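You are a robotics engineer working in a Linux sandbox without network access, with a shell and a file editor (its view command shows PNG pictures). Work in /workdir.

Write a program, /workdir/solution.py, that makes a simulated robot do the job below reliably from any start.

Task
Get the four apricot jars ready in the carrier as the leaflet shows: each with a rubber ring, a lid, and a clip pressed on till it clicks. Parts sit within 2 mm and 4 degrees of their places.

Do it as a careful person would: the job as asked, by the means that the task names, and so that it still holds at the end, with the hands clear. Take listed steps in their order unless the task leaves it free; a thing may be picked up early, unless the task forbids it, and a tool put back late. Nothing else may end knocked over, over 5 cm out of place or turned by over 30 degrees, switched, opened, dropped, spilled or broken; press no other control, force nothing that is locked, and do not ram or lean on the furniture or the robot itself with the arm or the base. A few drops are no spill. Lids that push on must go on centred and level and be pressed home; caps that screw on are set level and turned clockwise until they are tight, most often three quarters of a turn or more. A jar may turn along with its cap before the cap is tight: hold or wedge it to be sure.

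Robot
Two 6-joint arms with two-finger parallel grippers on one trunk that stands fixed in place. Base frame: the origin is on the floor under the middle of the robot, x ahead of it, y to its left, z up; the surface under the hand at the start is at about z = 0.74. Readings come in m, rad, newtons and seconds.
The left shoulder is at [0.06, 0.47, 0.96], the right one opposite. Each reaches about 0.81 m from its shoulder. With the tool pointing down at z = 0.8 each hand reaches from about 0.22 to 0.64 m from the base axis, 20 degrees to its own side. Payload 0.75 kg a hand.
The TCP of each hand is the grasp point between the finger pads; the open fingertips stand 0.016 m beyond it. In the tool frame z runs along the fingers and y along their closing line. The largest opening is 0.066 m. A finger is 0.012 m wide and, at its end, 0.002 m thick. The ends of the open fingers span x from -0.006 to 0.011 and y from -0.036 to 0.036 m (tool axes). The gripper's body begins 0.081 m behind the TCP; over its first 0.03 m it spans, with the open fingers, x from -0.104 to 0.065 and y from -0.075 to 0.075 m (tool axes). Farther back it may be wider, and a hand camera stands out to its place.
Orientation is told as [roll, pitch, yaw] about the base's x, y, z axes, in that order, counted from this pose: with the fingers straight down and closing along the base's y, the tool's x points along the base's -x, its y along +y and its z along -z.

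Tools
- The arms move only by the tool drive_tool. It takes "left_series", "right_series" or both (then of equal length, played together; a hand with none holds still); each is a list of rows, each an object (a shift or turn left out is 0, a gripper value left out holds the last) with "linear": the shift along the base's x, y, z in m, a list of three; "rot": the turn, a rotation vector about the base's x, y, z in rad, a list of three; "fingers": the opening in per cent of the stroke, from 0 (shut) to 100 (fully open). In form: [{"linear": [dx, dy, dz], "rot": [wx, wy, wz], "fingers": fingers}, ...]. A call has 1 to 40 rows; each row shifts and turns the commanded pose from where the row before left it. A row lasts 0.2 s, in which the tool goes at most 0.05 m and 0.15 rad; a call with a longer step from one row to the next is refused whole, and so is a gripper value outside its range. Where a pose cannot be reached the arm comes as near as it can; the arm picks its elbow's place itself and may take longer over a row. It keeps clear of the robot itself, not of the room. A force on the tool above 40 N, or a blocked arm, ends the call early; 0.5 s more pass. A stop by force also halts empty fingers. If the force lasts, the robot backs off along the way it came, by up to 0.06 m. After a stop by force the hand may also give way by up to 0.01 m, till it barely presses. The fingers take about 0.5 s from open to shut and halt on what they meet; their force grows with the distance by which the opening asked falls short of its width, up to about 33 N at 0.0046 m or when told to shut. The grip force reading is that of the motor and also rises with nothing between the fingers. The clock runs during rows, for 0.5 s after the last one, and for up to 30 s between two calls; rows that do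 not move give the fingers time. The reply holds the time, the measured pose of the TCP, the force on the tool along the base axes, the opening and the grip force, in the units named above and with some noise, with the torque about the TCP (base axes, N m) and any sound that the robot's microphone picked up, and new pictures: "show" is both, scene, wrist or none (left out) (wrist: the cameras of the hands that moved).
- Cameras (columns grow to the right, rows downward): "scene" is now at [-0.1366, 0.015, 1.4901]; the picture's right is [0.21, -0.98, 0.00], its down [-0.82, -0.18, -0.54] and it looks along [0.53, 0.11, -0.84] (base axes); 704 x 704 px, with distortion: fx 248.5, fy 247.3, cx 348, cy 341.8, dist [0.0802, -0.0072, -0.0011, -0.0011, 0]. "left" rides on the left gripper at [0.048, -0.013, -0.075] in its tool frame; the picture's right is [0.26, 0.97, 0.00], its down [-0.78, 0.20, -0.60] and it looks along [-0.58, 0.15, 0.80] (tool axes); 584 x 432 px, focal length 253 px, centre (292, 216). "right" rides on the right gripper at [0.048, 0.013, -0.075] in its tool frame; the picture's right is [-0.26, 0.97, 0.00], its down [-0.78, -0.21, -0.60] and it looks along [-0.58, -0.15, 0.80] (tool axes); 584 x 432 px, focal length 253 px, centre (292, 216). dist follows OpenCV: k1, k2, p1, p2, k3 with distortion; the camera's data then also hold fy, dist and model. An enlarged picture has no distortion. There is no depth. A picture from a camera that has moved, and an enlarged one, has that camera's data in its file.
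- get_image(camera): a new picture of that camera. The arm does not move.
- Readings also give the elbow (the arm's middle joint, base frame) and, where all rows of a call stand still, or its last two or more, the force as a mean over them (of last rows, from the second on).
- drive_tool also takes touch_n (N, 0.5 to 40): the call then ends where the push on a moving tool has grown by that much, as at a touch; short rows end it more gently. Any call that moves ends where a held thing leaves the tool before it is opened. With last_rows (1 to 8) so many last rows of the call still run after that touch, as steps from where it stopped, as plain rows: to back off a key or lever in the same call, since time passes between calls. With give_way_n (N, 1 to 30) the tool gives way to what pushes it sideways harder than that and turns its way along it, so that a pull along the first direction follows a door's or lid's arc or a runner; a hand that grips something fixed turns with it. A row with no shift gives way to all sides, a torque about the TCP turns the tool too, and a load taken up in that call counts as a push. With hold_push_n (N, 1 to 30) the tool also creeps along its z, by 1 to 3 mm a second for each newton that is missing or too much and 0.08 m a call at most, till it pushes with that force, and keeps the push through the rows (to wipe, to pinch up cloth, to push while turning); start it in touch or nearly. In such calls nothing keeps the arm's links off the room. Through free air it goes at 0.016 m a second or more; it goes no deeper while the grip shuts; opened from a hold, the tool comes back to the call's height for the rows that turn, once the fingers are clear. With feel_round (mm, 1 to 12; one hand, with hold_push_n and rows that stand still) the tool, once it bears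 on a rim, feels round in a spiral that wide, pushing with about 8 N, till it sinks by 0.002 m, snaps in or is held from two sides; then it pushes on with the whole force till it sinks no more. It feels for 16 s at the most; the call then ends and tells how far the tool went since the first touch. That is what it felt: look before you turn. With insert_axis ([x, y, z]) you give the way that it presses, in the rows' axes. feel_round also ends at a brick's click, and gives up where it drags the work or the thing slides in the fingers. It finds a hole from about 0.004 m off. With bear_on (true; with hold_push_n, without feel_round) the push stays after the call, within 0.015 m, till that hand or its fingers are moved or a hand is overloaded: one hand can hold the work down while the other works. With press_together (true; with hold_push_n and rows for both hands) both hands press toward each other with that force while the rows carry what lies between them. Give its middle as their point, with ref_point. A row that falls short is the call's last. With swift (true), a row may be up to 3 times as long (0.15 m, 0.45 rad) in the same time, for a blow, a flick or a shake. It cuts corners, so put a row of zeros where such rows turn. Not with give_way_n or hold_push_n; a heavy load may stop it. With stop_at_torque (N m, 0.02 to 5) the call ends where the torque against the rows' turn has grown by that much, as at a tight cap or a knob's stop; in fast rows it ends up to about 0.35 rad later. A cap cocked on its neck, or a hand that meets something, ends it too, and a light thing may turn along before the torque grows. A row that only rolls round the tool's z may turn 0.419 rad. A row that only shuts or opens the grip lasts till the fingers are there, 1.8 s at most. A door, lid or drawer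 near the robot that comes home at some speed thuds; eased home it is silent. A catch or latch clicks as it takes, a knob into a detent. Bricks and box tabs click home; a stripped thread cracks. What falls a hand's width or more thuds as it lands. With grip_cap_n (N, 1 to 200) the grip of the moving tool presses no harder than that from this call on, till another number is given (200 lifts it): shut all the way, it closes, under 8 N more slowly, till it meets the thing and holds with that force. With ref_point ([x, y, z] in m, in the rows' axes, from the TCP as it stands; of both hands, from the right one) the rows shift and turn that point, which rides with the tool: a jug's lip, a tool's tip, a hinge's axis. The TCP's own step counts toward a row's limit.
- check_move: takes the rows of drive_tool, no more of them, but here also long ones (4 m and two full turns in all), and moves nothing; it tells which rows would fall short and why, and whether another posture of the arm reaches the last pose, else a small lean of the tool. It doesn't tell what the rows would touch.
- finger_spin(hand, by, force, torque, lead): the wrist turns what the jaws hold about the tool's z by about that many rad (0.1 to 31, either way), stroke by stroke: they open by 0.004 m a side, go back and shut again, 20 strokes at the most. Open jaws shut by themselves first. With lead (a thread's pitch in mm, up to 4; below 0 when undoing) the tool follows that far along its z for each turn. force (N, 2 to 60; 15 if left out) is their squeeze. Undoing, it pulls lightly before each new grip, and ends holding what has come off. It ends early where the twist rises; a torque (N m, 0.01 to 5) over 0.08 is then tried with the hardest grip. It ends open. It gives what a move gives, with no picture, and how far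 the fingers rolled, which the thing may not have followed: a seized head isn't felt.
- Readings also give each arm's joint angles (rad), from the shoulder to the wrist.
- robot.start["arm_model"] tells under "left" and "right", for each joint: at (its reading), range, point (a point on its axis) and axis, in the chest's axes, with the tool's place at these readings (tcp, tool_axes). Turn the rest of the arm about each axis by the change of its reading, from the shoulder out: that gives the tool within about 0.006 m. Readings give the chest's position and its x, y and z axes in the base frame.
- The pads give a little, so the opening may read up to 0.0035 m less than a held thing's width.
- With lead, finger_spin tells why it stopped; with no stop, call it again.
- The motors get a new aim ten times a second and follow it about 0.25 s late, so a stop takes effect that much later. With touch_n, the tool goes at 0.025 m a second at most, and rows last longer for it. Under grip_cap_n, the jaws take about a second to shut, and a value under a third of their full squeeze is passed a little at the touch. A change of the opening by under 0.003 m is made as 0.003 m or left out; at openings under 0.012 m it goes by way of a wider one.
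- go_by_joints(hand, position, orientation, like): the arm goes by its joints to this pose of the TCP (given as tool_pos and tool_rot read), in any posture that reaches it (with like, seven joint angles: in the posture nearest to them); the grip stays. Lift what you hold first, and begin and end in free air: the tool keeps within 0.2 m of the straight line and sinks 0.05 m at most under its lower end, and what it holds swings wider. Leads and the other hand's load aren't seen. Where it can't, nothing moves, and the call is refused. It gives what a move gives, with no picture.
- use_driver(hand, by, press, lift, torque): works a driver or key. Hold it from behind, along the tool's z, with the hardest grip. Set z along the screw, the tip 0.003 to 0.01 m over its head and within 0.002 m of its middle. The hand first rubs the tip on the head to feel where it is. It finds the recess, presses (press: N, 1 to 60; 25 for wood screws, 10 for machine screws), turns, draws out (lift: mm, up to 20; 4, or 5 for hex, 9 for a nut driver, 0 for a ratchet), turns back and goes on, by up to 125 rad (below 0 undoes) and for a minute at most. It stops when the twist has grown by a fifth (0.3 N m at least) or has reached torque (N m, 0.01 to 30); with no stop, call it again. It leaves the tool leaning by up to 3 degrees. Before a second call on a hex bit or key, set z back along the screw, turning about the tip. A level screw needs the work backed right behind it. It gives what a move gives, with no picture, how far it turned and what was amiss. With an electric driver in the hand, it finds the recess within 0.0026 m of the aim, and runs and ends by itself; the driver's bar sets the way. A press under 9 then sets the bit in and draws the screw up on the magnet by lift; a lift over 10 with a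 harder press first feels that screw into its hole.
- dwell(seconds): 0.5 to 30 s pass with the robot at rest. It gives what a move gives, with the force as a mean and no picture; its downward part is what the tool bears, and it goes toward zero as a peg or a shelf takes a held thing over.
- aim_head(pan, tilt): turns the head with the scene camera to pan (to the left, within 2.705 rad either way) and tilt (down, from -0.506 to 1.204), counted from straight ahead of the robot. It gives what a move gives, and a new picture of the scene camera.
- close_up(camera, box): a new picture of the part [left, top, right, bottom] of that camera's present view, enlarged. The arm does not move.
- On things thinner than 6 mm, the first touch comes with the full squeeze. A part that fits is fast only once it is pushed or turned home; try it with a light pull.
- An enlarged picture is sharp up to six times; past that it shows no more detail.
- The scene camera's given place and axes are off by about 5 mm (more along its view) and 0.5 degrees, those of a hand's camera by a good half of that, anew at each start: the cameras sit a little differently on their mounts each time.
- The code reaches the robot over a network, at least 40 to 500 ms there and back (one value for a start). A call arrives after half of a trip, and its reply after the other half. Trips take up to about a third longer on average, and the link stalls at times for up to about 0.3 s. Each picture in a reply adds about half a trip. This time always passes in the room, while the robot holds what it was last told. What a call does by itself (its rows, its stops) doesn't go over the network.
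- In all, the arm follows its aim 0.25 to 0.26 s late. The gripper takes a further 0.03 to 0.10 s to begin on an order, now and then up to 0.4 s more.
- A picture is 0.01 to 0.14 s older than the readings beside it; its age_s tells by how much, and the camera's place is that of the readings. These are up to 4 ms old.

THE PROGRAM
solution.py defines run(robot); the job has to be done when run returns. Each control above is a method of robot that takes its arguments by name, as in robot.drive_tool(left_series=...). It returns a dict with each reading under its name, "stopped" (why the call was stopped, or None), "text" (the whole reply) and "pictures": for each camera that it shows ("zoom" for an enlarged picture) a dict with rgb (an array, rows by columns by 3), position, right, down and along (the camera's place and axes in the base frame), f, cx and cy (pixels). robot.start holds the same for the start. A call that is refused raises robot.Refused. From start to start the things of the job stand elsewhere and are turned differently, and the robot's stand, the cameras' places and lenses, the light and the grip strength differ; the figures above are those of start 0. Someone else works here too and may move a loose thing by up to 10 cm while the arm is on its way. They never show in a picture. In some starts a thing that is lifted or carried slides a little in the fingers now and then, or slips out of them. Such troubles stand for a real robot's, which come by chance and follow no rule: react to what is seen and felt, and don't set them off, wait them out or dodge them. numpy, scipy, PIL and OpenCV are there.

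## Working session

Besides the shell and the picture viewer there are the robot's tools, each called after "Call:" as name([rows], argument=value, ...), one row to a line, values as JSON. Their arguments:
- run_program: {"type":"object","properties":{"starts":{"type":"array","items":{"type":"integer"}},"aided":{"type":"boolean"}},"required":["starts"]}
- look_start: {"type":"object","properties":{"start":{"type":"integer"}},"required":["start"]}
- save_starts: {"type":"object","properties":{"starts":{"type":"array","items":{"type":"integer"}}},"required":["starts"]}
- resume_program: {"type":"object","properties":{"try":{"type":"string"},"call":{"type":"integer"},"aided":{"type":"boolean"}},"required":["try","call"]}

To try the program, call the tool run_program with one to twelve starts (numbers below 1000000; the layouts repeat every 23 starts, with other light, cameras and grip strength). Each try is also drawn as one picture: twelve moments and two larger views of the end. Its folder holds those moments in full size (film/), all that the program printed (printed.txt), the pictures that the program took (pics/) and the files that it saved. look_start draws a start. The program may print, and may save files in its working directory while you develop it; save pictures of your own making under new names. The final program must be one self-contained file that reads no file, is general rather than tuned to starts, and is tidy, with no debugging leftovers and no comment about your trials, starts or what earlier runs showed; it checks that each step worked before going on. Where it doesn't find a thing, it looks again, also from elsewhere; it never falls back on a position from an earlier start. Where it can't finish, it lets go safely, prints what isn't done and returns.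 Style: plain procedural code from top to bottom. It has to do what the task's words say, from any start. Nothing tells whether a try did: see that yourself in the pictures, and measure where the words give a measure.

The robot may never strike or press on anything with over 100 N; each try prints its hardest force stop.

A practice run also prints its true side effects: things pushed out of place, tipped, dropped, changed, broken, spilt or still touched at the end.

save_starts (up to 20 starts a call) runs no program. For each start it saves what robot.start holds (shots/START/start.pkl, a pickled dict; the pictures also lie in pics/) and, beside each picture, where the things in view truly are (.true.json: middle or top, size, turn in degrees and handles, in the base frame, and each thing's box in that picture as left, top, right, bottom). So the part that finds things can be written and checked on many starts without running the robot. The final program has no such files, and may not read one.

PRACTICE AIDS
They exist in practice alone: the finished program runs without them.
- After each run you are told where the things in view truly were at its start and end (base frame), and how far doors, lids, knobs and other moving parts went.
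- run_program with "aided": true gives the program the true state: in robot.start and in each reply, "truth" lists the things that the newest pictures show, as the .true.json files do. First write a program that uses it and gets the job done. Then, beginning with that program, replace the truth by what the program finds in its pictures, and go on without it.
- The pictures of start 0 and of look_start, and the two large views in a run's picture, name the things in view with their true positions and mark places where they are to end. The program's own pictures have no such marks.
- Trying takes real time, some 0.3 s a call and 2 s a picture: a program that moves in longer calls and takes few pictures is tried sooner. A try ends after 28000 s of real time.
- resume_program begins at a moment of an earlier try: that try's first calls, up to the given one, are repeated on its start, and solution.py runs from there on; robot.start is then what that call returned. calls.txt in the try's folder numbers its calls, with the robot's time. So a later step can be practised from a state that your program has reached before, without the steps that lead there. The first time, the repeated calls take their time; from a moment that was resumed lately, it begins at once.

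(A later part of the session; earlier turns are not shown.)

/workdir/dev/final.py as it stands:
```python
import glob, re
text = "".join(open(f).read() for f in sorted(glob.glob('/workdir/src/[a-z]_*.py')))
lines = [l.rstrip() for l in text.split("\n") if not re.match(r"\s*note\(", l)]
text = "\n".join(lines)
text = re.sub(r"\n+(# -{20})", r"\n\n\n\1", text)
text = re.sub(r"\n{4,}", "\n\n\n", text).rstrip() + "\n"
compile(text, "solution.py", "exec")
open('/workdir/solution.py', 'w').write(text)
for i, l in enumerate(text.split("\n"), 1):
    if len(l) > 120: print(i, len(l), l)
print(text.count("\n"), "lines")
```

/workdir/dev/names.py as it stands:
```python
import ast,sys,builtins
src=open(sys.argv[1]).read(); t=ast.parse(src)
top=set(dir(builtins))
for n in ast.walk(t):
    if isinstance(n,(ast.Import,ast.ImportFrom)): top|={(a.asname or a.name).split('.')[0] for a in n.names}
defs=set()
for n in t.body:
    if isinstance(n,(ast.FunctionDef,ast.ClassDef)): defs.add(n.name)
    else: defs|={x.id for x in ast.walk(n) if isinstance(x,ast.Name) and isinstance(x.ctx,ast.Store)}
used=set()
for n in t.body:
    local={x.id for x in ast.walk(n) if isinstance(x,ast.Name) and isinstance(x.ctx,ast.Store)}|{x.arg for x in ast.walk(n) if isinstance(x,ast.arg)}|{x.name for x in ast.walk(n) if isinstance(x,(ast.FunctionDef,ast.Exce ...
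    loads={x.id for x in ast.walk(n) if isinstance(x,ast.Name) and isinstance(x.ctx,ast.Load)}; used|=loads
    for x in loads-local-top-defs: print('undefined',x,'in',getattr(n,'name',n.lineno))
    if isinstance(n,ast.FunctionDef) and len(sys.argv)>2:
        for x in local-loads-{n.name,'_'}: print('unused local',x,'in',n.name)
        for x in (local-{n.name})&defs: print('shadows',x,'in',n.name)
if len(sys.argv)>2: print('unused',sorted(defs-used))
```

```bash
cd /workdir && cat src/i_work.py
```

```text
# ---------------------------------------------------------------- measuring from close by

# How far a held part may be from its planned hold, along and about the tool's axes (in mm and mrad): for the
# search, and for the fit, where the edges weigh more than they are worth. A ring swings about its pinched wall.
STIFF_SEARCH = (1.5, 0.8, 1.5, 10, 20, 10)
GIVES = {"jar": (STIFF_SEARCH, (0.5, 0.3, 0.3, 3, 6, 3)),
         "ring": ((1, 1, 1, 80, 80, 80), (0.3, 0.3, 0.1, 100, 100, 100)),
         "lid": (STIFF_SEARCH, (3, 1, 3, 20, 40, 20)),
         "clip": (STIFF_SEARCH, (3, 1, 3, 20, 40, 20))}


def look_at(s, arm, point, size, subject=None, then=None, elsewhere=False):
    """A close view from a hand's camera of what lies within a distance of a point."""
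    q, gaze = looking_postures(s, arm, point[None], 0.075 + 2 * size + np.array([0, 0.04, 0.09]), 0.01)
    if not len(q):
        raise Mishap("the %s arm cannot look there" % arm["hand"])
    eyes = (tool_at(arm, q) @ mount(arm))[:, :3, 3]
    marks = point + 0.6 * min(size, 0.04) * spokes(6)
    rays = marks[:, None] + np.linspace(0.2, 1, 14)[:, None] * (eyes[:, None, None] - marks[:, None])
    blocked = (rays[..., 2] < relief_of(s, subject)[cells_of(rays)][..., 0]).any(2).mean(1)
    costs = (posture_costs(q) + 8 * blocked + 25 * (gaze[:, 2] + 0.87) ** 2 + 10 * np.linalg.norm(eyes - point, axis=1)
             + 0.15 * np.abs(q - (arm["q"] if then is None else then)).sum(1))
    if elsewhere:
        costs += 10 * (gaze @ unit(point - (tool_now(arm) @ mount(arm))[:3, 3]) > np.cos(25 * DEG))
    travel(s, arm, q[costs.argmin()], STROKE)
    return hand_view(s, arm, around(point, size + 0.012))


def measured(view, kind, guesses, slack):
    """The pose near one of some guesses that suits a view best, and its merit.

    A round part that seems to lie nearly level is taken as level, unless that suits the view less well.
    """
    pose = max((refined(view, kind, guess, slack) for guess in guesses), key=lambda pose: merit(view, kind, pose))
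    best, axis = merit(view, kind, pose), pose[:3, 2]
    true_axis = unit(axis * ([0, 0, 1] if abs(axis[2]) > 0.7 else [1, 1, 0]))
    if kind != "clip" and axis @ true_axis > np.cos(6 * DEG):
        level = nudged(pose, np.r_[0, 0, 0, np.cross(axis, true_axis)])
        level = fit_pose([view], KINDS[kind]["shape"], level, [0.003] * 3 + [1e-4, 1e-4, 0.05], (5, 3, 2, 1.5, 1.5))[0]
        if merit(view, kind, level) > best - 0.04:
            return level, max(best, merit(view, kind, level))
    return pose, best


def untilted(s, view, ring, quality):
    """A ring's pose on its jar. The lip hides the far side of a ring that sits flat, which can make it seem tilted."""
    flat = fit_seated(view, "ring", seat_pose(s, "ring", ring["pocket"]))[0]
    misled = not sits(s, ring, ring["pocket"]) and merit(view, "ring", flat) > max(0.46, quality - 0.2)
    return flat if misled else ring["pose"]


def close_look(s, arm, thing, then=None):
    """Measures a thing from close by, trying other ways for it to lie as well; False if two views do not show it.

    A lid on a jar has to show clearly, since the bare lip with its ring looks somewhat like one.
    """
    kind, centre = thing["kind"], centre_of(thing)
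    enough = 0.64 if kind == "lid" and centre[2] > s["board"][2, 3] + FLANGE_TOP else 0.45
    for elsewhere in (False, True):
        view = screened(s, look_at(s, arm, centre, KINDS[kind]["size"] + 0.004, thing, then, elsewhere), thing)
        pose, quality = measured(view, kind, [thing["pose"]], 1)
        if thing["pocket"] is None or quality < KINDS[kind]["least merit"]:
            cell = max(2, round(0.0013 * pixels_per_metre(view, centre)))
            others = sweep(view, kind, body_of(thing)[:, 2].min(), around(centre, 0.014), cell, thing["fallen"])
            others = [other for other in others if overlap(thing, {"kind": kind, "pose": other})]
            pose, quality = measured(view, kind, [pose, thing["pose"]] + others[:6], 1.5)
        if kind == "ring" and thing["pocket"] is not None:
            pose = untilted(s, view, dict(thing, pose=pose), quality)
        note("see", kind, "%.2f" % quality, "moved", mm(centre_of(dict(thing, pose=pose)) - centre), vs(s, dict(thing, pose=pose)), shot(view, kind, pose))
        if quality > enough:
            thing["pose"] = pose
            return True
    return False


def still_there(s, arm, thing):
    """Measures a thing once more from the hand over it. It lies as before, unless the view says otherwise."""
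    kind = thing["kind"]
    view = screened(s, hand_view(s, arm, around(centre_of(thing), KINDS[kind]["size"] + 0.004)), thing)
    kept, (turned, quality) = refined(view, kind, thing["pose"], 0.8, 0.01), measured(view, kind, [thing["pose"]], 1)
    pose = turned if quality > max(0.55, merit(view, kind, kept) + 0.07) else kept
    note("hover", kind, "%.2f/%.2f" % (merit(view, kind, kept), quality), "moved", mm(centre_of(dict(thing, pose=pose)) - centre_of(thing)), vs(s, dict(thing, pose=pose)), shot(view, kind, pose))
    if merit(view, kind, pose) < 0.34:
        return False
    thing["pose"] = pose
    return True


def fit_held(view, kind, hold):
    """The hold that suits a view best, if the part has only moved between the pads as its kind does in a firm grip."""
    model, (search, give) = KINDS[kind], np.array(GIVES[kind]) / 1000
    view, pivot = dict(view, pose=inv(view["tool"]) @ view["pose"]), carry(inv(hold), PAD)[0]
    centre, start = carry(hold, model["centre"])[0], hold @ shift(*pivot)
    view, cell = cropped(view, centre, model["size"] + 0.014), max(2, round(0.0013 * pixels_per_metre(view, centre)))

    def shape(eye):
        return model["shape"](eye + pivot) - np.r_[pivot, np.zeros(8)]

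    found = search_pose(view, shape, start, PAD, search, sorted({cell, (cell + 1) // 2, 2, 1})[::-1])
    return fit_pose([view], shape, found, give, (3, 2, 2, 1.5, 1.5), start)[0] @ shift(*-pivot)


def measure_hold(arm, view):
    """Measures how the hand holds its load, which may have slid; False if the view does not show it."""
    kind, guess = arm["load"]["kind"], view["tool"] @ arm["hold"]
    kept = view["tool"] @ fit_held(view, kind, arm["hold"])
    slid = max((refined(view, kind, guess, slack) for slack in (0.7, 2, 4)), key=lambda pose: merit(view, kind, pose))
    pose = slid if merit(view, kind, slid) > merit(view, kind, kept) + 0.13 else kept
    note("hold", kind, "%.2f/%.2f" % (merit(view, kind, kept), merit(view, kind, slid)), mm(gap(arm["hold"], inv(view["tool"]) @ pose)), vs(DEV["s"], dict(arm["load"], pose=pose)), shot(view, kind, pose))
    if merit(view, kind, pose) < 0.33:
        return False
    arm["hold"], arm["load"]["pose"] = inv(view["tool"]) @ pose, pose
    return True


def seat_offset(s, view, kind, pocket):
    """How far a close view shows the part that is to bear a new one from where it is known to be."""
    base = seated(s, KINDS[kind]["bases"][-1], pocket)
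    pose, _, share, hits = fit_seated(screened(s, view, base), base["kind"], base["pose"])
    note("base", base["kind"], "%.2f" % share, hits, mm(pose[:3, 3] - base["pose"][:3, 3]), vs(s, dict(base, pose=pose)), shot(view, "base " + base["kind"], pose))
    if kind == "clip" and hits >= 20 and share < 0.55 - 0.08 * s["tries"][kind, pocket]:
        raise Mishap("the lid is not seen under the clip")
    return (pose - base["pose"])[:3, 3] * (hits >= 30 and share > 0.45)


def look_under_clip(s, arm, pocket):
    """Measures how the lid and the ring lie under a clip that has clicked, and so is centred on the jar."""
    jar, ring, lid, clip = stack_on(s, pocket)
    view = screened(s, look_at(s, arm, centre_of(clip), KINDS["clip"]["size"] + 0.004, clip), jar)
    seen = fit_seated(view, "clip", clip["pose"])[0]
    seen, _, clip_share, _ = fit_pose([view], clip_shape, seen, [0.002] * 3 + [1e-4, 1e-4, 0.04], (3, 2, 1.5, 1.5))
    note("under clip", "%.2f" % clip_share, mm(seen[:3, 3] - clip["pose"][:3, 3]), shot(view, "clip", seen))
    view = hiding(view, [carry(seen, facet) for facet in CLIP_FACETS], 0.0005)
    for part in (lid, ring):
        flush = shift(*seen[:3, 3] + (KINDS[part["kind"]]["seat"] - KINDS["clip"]["seat"]) * Z)
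        pose, _, share, hits = fit_seated(view, part["kind"], flush)
        if min(share, clip_share) > 0.4 and hits >= 10:
            part["pose"] = shift(*jar["pose"][:3, 3] + KINDS[part["kind"]]["seat"] * Z) @ inv(flush) @ pose
        note("under", part["kind"], "%.2f" % share, hits, mm((pose - flush)[:2, 3]), "TRUE", true_seat(s, part["kind"], pocket).split(" tilt")[0], "jar", true_seat(s, "jar", pocket).split(" tilt")[0], shot(view, part["kind"], pose))
        view = hiding(view, [carry(pose, KINDS[part["kind"]]["body"][::3])], 0)


def search_around(s, kind):
    """Looks over the table and between the jars with the hands' cameras until a missing part of a kind is found."""
    x, y = grid((-0.2, -0.07, 0.06, 0.19), np.arange(-0.4, 0.5, 0.16))
    points = np.vstack([carry(s["board"], np.c_[x, y, 0 * x]), carry(s["carrier"], 0.04 * spokes(4) + 0.03 * Z)])
    for point in sorted(points, key=lambda point: np.linalg.norm(point - s["last seen"][kind])):
        arm = s["left" if point[1] > 0 else "right"]
        use_only(s, arm)
        view = hiding(look_at(s, arm, point, 0.11),
                      [body_of(thing)[::9] for thing in s["things"] if thing["kind"] != "jar" or kind == "jar"])
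        known = len(s["things"])
        discover(s, view, kind, around(point, 0.13), 3, True)
        if len(s["things"]) > known:
            return


def use_only(s, arm):
    for hand in HANDS:
        if s[hand] is not arm:
            park(s, s[hand])


# ---------------------------------------------------------------- taking and setting down

CAUGHT = 0.0035


def gripping(arm):
    """Whether the opening fits the load. A clip's leg is too thin to tell."""
    return -0.0045 < arm["opening"] - arm["grip"]["width"] < 0.004


def hover_over(plan):
    """The planned tool pose, lifted until the fingertips are just above the thing."""
    tips = carry(plan["tool"], hand_body(plan["grip"]["opening"])[:16])
    return lifted(plan["tool"], body_of(plan["thing"])[:, 2].max() + 0.005 - tips[:, 2].min())


def grasp(s, plan):
    """Comes down around a thing and shuts the fingers on it."""
    arm, thing, grip = plan["arm"], plan["thing"], plan["grip"]
    model, hold = KINDS[thing["kind"]], inv(grip["tool"])
    depth = 0.0005 if thing["kind"] == "ring" else 0
    if not (land(s, arm, hover_over(plan), PAD, 0.001, 0.002)
            and land(s, arm, lifted(plan["tool"], -depth), PAD, 0.0008, 0.0011)):
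        raise Mishap("the fingers do not come down around the " + thing["kind"])
    set_fingers(s, arm, 0, grip["force"])
    note("shut", last(arm), mm(gap(plan["tool"], tool_now(arm))))
    arm.update(load=thing, hold=hold, origin=thing["pose"], grip=grip, goal=plan["goal"],
               push=-model["weight"], push_at=carry(hold, model["centre"])[0])
    if not gripping(arm):
        let_go(s, arm)
        raise Mishap("the fingers missed the " + thing["kind"])


def let_go(s, arm):
    relax(s, arm)
    set_fingers(s, arm, arm["grip"]["opening"])
    arm["load"] = None
    withdraw(s, arm)


def reach_for(s, plan):
    """Brings the open hand over a thing. Should the plan fail, the next one is to take a different grip."""
    if plan["choice"]:
        hand, grip, version = plan["choice"]
        plan["thing"]["failed"][hand, grip] += 1
        plan["thing"]["failed"][hand, :, version] += 1
    use_only(s, plan["arm"])
    approach(s, plan["arm"], hover_over(plan), plan["grip"]["opening"])


def pick(s, plan):
    """Makes sure that a thing is still there, takes it with the planned grip and lifts it clear."""
    arm, thing = plan["arm"], plan["thing"]
    relative = inv(thing["pose"]) @ plan["tool"]
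    reach_for(s, plan)
    if not still_there(s, arm, thing):
        raise Mishap("the %s is no longer there" % thing["kind"])
    if apart(plan["tool"], thing["pose"] @ relative) > 0.006:
        raise Mishap("the %s has moved" % thing["kind"])
    grasp(s, dict(plan, tool=thing["pose"] @ relative))
    haul(s, arm)
    withdraw(s, arm)


def way_down(arm, relief, goal, pocket):
    """The best poses by which the load can come to a goal, and what speaks against them."""
    kind = arm["load"]["kind"]
    versions = (levelled(kind, goal) @ SPINS[kind])[:, None]
    ways = shift(0, 0, [0.02, 0.008, 0.001]) @ versions if pocket is None else versions @ WAYS_ON[kind]
    tools = shift(0, 0, 0.002) @ ways[:, -1] @ inv(arm["hold"])
    costs = tool_costs(arm, relief, tools, arm["grip"]["opening"], burden(arm))
    return ways[costs.argmin()], costs.min()


def line_up(s, arm, goal, pocket):
    """Carries the load over its goal, measures both there, and gives the tool's poses on the way down."""
    thing, relief = arm["load"], relief_of(s, arm["load"])
    model, on_jar = KINDS[thing["kind"]], pocket is not None and thing["kind"] != "jar"
    for _ in range(3):
        way, cost = way_down(arm, relief, goal, pocket)
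        if np.isinf(cost):
            raise Mishap("the %s cannot be set down there as it is held" % thing["kind"])
        if thing["kind"] != "jar":
            skirt_carrier(s, arm, way[0] @ inv(arm["hold"]))
        approach(s, arm, way[0] @ inv(arm["hold"]))
        points = around(carry(way[0], model["centre"])[0], model["size"] + 0.004)
        if on_jar:
            points = np.vstack([points, around(goal[:3, 3], 0.038)])
        hold, view = arm["hold"], hand_view(s, arm, points)
        if not (gripping(arm) and (measure_hold(arm, view) or not arm["grip"]["seats"])):
            raise Mishap("the %s is not seen in the hand" % thing["kind"])
        if apart(hold, arm["hold"]) < 0.006:
            break
    if on_jar:
        view = hiding(view, [body_of(thing)[::9]] * (thing["kind"] != "ring"))
        way = shift(*seat_offset(s, view, thing["kind"], pocket)) @ way
    tools = way @ inv(arm["hold"])
    tools[-1, 2, 3] += np.clip(0.001 - clearance(relief, tools[-1:], hand_body(arm["grip"]["opening"]))[0, 0], 0, 0.004)
    return tools


def put_on_record(thing, pose, pocket):
    thing.update({"pose": pose, "pocket": pocket, "least merit": KINDS[thing["kind"]]["least merit"]})


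def deliver(s, arm, goal, pocket):
    """Sets the load down at a goal: its seat in a pocket, or a place on the table."""
    thing, tools = arm["load"], line_up(s, arm, goal, pocket)
    snaps = pocket is not None and thing["kind"] == "clip"
    steps = tools[:-1] if snaps else tools
    for count, tool in enumerate(steps, 1):
        across, upright = (0.0005, 0.001) if count == len(steps) and pocket is not None else (0.001, 0.002)
        if not land(s, arm, tool, arm["hold"][:3, 3], across, upright):
            raise Mishap("the %s does not go into its place" % thing["kind"])
    note("at goal", mm(carry(tool_now(arm), arm["hold"][:3, 3])[0] - carry(tool, arm["hold"][:3, 3])[0]), last(arm))
    if snaps:
        thing["clicked"] = snap_on(s, arm, *tools[-2:])
    put_on_record(thing, goal.copy(), pocket)
    let_go(s, arm)


def press_home(s, arm, tool, point, most):
    """Presses down with a point of the tool's frame, harder and harder, until a clip clicks.

    Gives how far over its place the point has stayed; the press is given up at once if that is far.
    """
    arm["push_at"], s["heard"] = point, ""
    glide(s, arm, tool)
    for force in range(2, most + 1, 3):
        arm["push"] = force
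        try:
            drive(s, arm, aims_for(arm, [joints_for(arm, shift(0, 0, -0.003) @ tool)]), 0.2)
        except Mishap:
            break
        note("press", force, mm(carry(tool_now(arm), point)[0] - carry(tool, point)[0]), last(arm), quiet="snap" not in s["heard"] and 2 < force < most - 2)
        if "snap" in s["heard"] or (carry(tool_now(arm), point) - carry(tool, point))[0, 2] > CAUGHT:
            break
    height = (carry(tool_now(arm), point) - carry(tool, point))[0, 2]
    relax(s, arm)
    return height


def snap_on(s, arm, over, down):
    """Presses the held clip onto its jar; True if it clicks. If a hook catches on the lid, it goes a little aside."""
    point, along = arm["hold"][:3, 3], (down @ arm["hold"])[:3, 0]
    for aside in (0, 0.0009, -0.0009, 0.0018, -0.0018):
        if aside and not land(s, arm, shift(*aside * along) @ over, point, 0.0005, 0.0015):
            break
        if press_home(s, arm, shift(*aside * along) @ down, point, 23) < CAUGHT or "snap" in s["heard"]:
            return "snap" in s["heard"]
    raise Mishap("the clip does not pass over the lid")


def press_again(s, clip):
    """Presses a clip that is on its jar, but has not clicked, with the tips of the shut fingers in its valley."""
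    versions = clip["pose"] @ spin(2, np.array([70, 80, 90, 100, 110, 250, 260, 270, 280, 290]) * DEG)
    tools = versions[:, None] @ np.array([tip_grip(0.002 * Z, tilt) for tilt in LEANS])
    arm, tool = easiest(s, tools.reshape(-1, 4, 4), 0)
    tip = carry(inv(tool), clip["pose"][:3, 3] + 0.002 * Z)[0]
    approach(s, arm, lifted(tool, 0.014), 0)
    if land(s, arm, lifted(tool, 0.005), tip, 0.0007, 0.0015):
        press_home(s, arm, tool, tip, 44)
        clip["clicked"] = "snap" in s["heard"]
    withdraw(s, arm)
    return arm


def recentre(s, pocket, parts, twist=0.0):
    """Pinches a jar and its parts flush, shifts them to the middle of their pocket and turns them back by an angle.

    Gives the arm that did it.
    """
    plan = plan_pinch(s, pocket, parts)
    arm, jar, middle = plan["arm"], plan["thing"], seat_pose(s, "jar", pocket)[:3, 3]
    reach_for(s, plan)
    grasp(s, plan)
    tool = tool_now(arm)
    for part in stack_on(s, pocket):
        part["pose"] = shift(*-tool[:2, 1] * carry(inv(tool), centre_of(part))[0, 1]) @ part["pose"]
    base = jar["pose"][:3, 3]
    goal = shift(*middle + 0.001 * Z) @ spin(2, -twist) @ shift(*-base) @ tool
    note("recentre", parts[-1]["kind"], pocket, mm(middle - base), "twist %.1f" % (twist / DEG), arm["hand"], "tilt %.0f" % (np.arccos(-tool[2, 2]) / DEG), "closing", np.round(tool[:2, 1], 2), last(arm))
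    try:
        land(s, arm, goal, carry(inv(tool), base)[0], 0.0004, 0.0012)
        shift_stack(s, pocket, middle - base)
    finally:
        let_go(s, arm)
    return arm


def put_back(s, arm):
    """Sets the load down where it came from or, where it is held too differently for that, on the table."""
    thing, relief = arm["load"], relief_of(s, arm["load"])
    arm["push"] = -burden(arm)
    haul(s, arm)
    withdraw(s, arm)
    way, cost = way_down(arm, relief, arm["origin"], None)
    if np.isinf(cost):
        held = tool_now(arm) @ arm["hold"]
        lies = np.vstack([STOPOVER_LIES[thing["kind"]], turns(12) @ shift(*-held[:3, 3]) @ held])
        goals = stopovers(s, relief, thing["kind"], lies)
        way, cost = min([(way, cost)] + [way_down(arm, relief, goal, None) for goal in goals], key=lambda pair: pair[1])
    tools = way @ inv(arm["hold"])
    approach(s, arm, tools[0])
    glide(s, arm, tools[-1])
    thing["pose"] = way[-1]
    let_go(s, arm)


def recover(s):
    """Empties the hands after a mishap, and parks them by a high way, since things may have moved.

    A part that was lost over its goal is first looked for there.
    """
    for arm in (s[hand] for hand in HANDS if s[hand]["load"] is not None):
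        set_fingers(s, arm, 0)
        if gripping(arm):
            put_back(s, arm)
        else:
            lost, here = arm["load"], tool_now(arm)
            lost["pose"] = arm["goal"]
            if np.hypot(*(here[:3, 3] - centre_of(lost))[:2]) > 0.05:
                lost["pose"] = here
                forget(s, lost)
            arm.update(load=None, push=0.0)
    for hand in HANDS:
        s[hand]["trim"] = np.zeros(6)
        park(s, s[hand], s["board"][2, 3] + 0.115)


# ---------------------------------------------------------------- the job

MOST_STEPS, MOST_TRIES = 160, 16


def nearer_arm(s, thing):
    return s["left" if centre_of(thing)[1] > 0 else "right"]


def loose_parts(s, kind):
    return [thing for thing in of_kind(s, kind) if thing["pocket"] is None]


def next_part(s, kind, pocket):
    """The handiest loose part of a kind, measured from close by. One that lies over the pocket comes first.

    A missing jar is looked for at once, as it may stand in the way of the others.
    """
    if not loose_parts(s, kind) or (kind == "jar" and len(of_kind(s, kind)) < len(POCKETS)):
        s["mirages"] = []
        search_around(s, kind)
    loose = loose_parts(s, kind)
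    if not loose:
        s["tries"][kind, pocket] += MOST_TRIES // 4
        raise Mishap("no %s is found" % kind)
    loose = [thing for thing in loose if over_pocket(s, thing, pocket)] or loose
    plan = plan_hop(s, loose, pocket)
    thing = plan["thing"] if plan else loose[s["tries"][kind, pocket] % len(loose)]
    arm = plan["arm"] if plan else nearer_arm(s, thing)
    use_only(s, arm)
    if not close_look(s, arm, thing, plan and joints_for(arm, plan["tool"])):
        forget(s, thing)
        s["mirages"].append(thing)
        raise Mishap("the %s is not where it seemed to be" % kind)
    return thing


def off_seat(s, thing, pocket):
    """How far a part is from its seat sideways and in height, how much it tilts, and how much a clip is turned."""
    miss = inv(seat_pose(s, thing["kind"], pocket)) @ thing["pose"]
    twist = np.arctan(miss[1, 0] / miss[0, 0]) if thing["kind"] == "clip" else 0.0
    return np.hypot(*miss[:2, 3]), abs(miss[2, 3]), np.arccos(np.clip(miss[2, 2], -1, 1)), twist


def spread_of(s, pocket):
    """How far the parts in a pocket are, at the worst, from their jar's middle or from the pocket's.

    The latter can wait while a ring or a lid lies loose on top.
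    """
    stack = stack_on(s, pocket)
    middles = [stack[0]["pose"]] + [seat_pose(s, "jar", pocket)] * (stack[-1]["kind"] in ("jar", "clip"))
    return max(np.hypot(*(part["pose"] - middle)[:2, 3]) for part in stack for middle in middles)


def sits(s, thing, pocket):
    return np.less(off_seat(s, thing, pocket)[:3], [0.005, 0.003, 4.5 * DEG]).all()


def lies_askew(s, thing, pocket):
    """Whether a ring or a lid is so near its seat that a pinch can bring it there."""
    return thing["kind"] in ("ring", "lid") and np.less(off_seat(s, thing, pocket)[:3], [0.01, 0.013, 25 * DEG]).all()


def inspect(s, arm, thing):
    """Makes sure from close by that a part sits on its seat."""
    kind = thing["kind"]
    if not (close_look(s, arm, thing) or thing["clicked"]):
        forget(s, thing)
        raise Mishap("the %s is not where it was put" % kind)
    note("inspect", kind, mm(off_seat(s, thing, thing["pocket"])[:2]), "%.1f" % (off_seat(s, thing, thing["pocket"])[2] / DEG), "TRUE", true_seat(s, kind, thing["pocket"]))
    if not (thing["clicked"] or sits(s, thing, thing["pocket"])):
        thing["pocket"] = None
        raise Mishap("the %s does not sit right" % kind)


def bring(s, kind, pocket):
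    """Brings a part of a kind to its seat in a pocket, or to a place on the table on the way there."""
    thing = next_part(s, kind, pocket)
    if kind != "clip" and sits(s, thing, pocket):
        return put_on_record(thing, thing["pose"], pocket)
    if lies_askew(s, thing, pocket) and s["tries"][kind, pocket] % 4:
        arm = recentre(s, pocket, [thing])
        put_on_record(thing, seat_pose(s, kind, pocket), pocket)
    else:
        plan = plan_hop(s, [thing], pocket)
        if plan is None:
            raise Mishap("no grip reaches the " + kind)
        arm = plan["arm"]
        note("PLAN", kind, pocket, where(s, thing), arm["hand"], *plan["choice"][1:], "tilt %.0f cost %.1f" % (np.arccos(-plan["tool"][2, 2]) / DEG, plan["cost"]), "seat" if plan["pocket"] is not None else where(s, dict(thing, pose=plan["goal"])))
        pick(s, plan)
        deliver(s, arm, plan["goal"], plan["pocket"])
        thing["failed"] *= 0
    if thing["clicked"]:
        look_under_clip(s, arm, pocket)
    elif thing["pocket"] is not None:
        inspect(s, arm, thing)


def mend(s, pocket):
    """Sets right what the last survey showed to be amiss in a pocket; False if there is nothing.

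    The limits are tight at first, and widen with each try, so that a part is not moved to and fro for ever.
    """
    top = stack_on(s, pocket)[-1]
    kind, (across, _, _, twist) = top["kind"], off_seat(s, top, pocket)
    mends = s["mends"][kind, pocket]
    allowed = (0.001 if kind == "clip" else 0.0017) + 0.00007 * mends
    if mends >= MOST_TRIES:
        return False
    s["mends"][kind, pocket] += 1
    if top["merit"] <= top["least merit"]:
        inspect(s, nearer_arm(s, top), top)
        top["least merit"] = min(KINDS[kind]["least merit"], 0.85 * top["merit"])
    elif kind == "clip" and not top["clicked"] and across < 0.0018 and mends % 3 < 2:
        arm = press_again(s, top)
        if top["clicked"]:
            look_under_clip(s, arm, pocket)
    elif kind == "clip" and not top["clicked"]:
        top["pocket"] = None
        bring(s, kind, pocket)
    elif spread_of(s, pocket) > allowed or abs(twist) > (2.2 + 0.1 * mends) * DEG:
        arm = recentre(s, pocket, stack_on(s, pocket), twist)
        if top["clicked"]:
            look_under_clip(s, arm, pocket)
    else:
        s["mends"][kind, pocket] = mends
        return False
    return True


def take_step(s):
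    """Looks at how things stand and does what comes next: jars, rings, lids, clips. False if nothing is left to do."""
    use_only(s, None)
    survey(s)
    for hand in HANDS:
        if s[hand]["doubt"] > CALIBRATED:
            s["tries"][hand] += 1
            calibrate(s, s[hand], 10 + 4 * s["tries"][hand])
            return s[hand]["doubt"] == CALIBRATED or s["tries"][hand] < 5
    if any(mend(s, pocket) for pocket in open_stacks(s)):
        return True
    for layer, kind in enumerate(KINDS):
        for pocket in range(len(POCKETS)):
            if len(stack_on(s, pocket)) == layer and s["tries"][kind, pocket] < MOST_TRIES:
                s["tries"][kind, pocket] += 1
                bring(s, kind, pocket)
                return True
    return False


def work(s):
    """Takes step after step. After a mishap the hands are emptied first; if that fails time after time, it ends.

    A fit that breaks down on a poor picture counts as a mishap, too.
    """
    setbacks = 0
    for _ in range(MOST_STEPS):
        try:
            if setbacks:
                recover(s)
                setbacks = 0
            note(snapshot(s), quiet=True)
            if not take_step(s):
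                return
        except (Mishap, ValueError, cv2.error) as mishap:
            print("Setback:", mishap)
            setbacks += 1
            if setbacks > 6:
                return


def abandon(s, arm):
    """Lowers the load until it touches something, lets it go there and lifts the hand."""
    series = arm["hand"] + "_series"
    command(s, "drive_tool", touch_n=8, **{series: [{"linear": [0, 0, -0.01]}] * 30})
    set_fingers(s, arm, arm["grip"]["opening"])
    command(s, "drive_tool", **{series: [{"linear": [0, 0, 0.02]}] * 6})


def shortcomings(s):
    found = []
    for pocket, name in enumerate(POCKET_NAMES):
        for kind in KINDS:
            part = seated(s, kind, pocket)
            if part is None:
                found.append("the %s pocket has no %s" % (name, kind))
            elif kind == "clip" and not part["clicked"]:
                found.append("the %s clip has not clicked" % name)
            elif kind == "clip" and (spread_of(s, pocket) > 0.002 or abs(off_seat(s, part, pocket)[3]) > 4 * DEG):
                found.append("the parts in the %s pocket are off their places" % name)
    return found


def run(robot):
    start = robot.start
    s = {"robot": robot, "heard": "", "things": [], "mirages": [], "tries": Counter(), "mends": Counter(),
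         "chance": np.random.default_rng(0),
         "scene": new_view(start["pictures"]["scene"], stated_pose(start["pictures"]["scene"]))}
    s.update({hand: new_arm(start, hand) for hand in HANDS})
    take_readings(s, start)
    try:
        for hand in HANDS:
            regain_aim(s, s[hand])
            move(s, s[hand], [park_joints(hand)])
        find_board(s)
        work(s)
        for hand in HANDS:
            if s[hand]["load"] is not None:
                abandon(s, s[hand])
    except Mishap as mishap:
        print("Stopped:", mishap)
    left = shortcomings(s)
    print("Not done: " + "; ".join(left) if left else "All four jars are ready in the carrier.")
```

```bash
cd /workdir && python3 dev/final.py && python3 dev/names.py solution.py x | grep -v shadows; wc -l solution.py; cp solution.py final_v2.py; cp -r src src_v7; grep -n "note(\|DEV\|truth\|open(" solution.py | head
```

```text
2260 lines
unused local eye in carrier_shape
unused local eye in leaflet_shape
unused local None in press_home
unused ['run']
2260 solution.py
```

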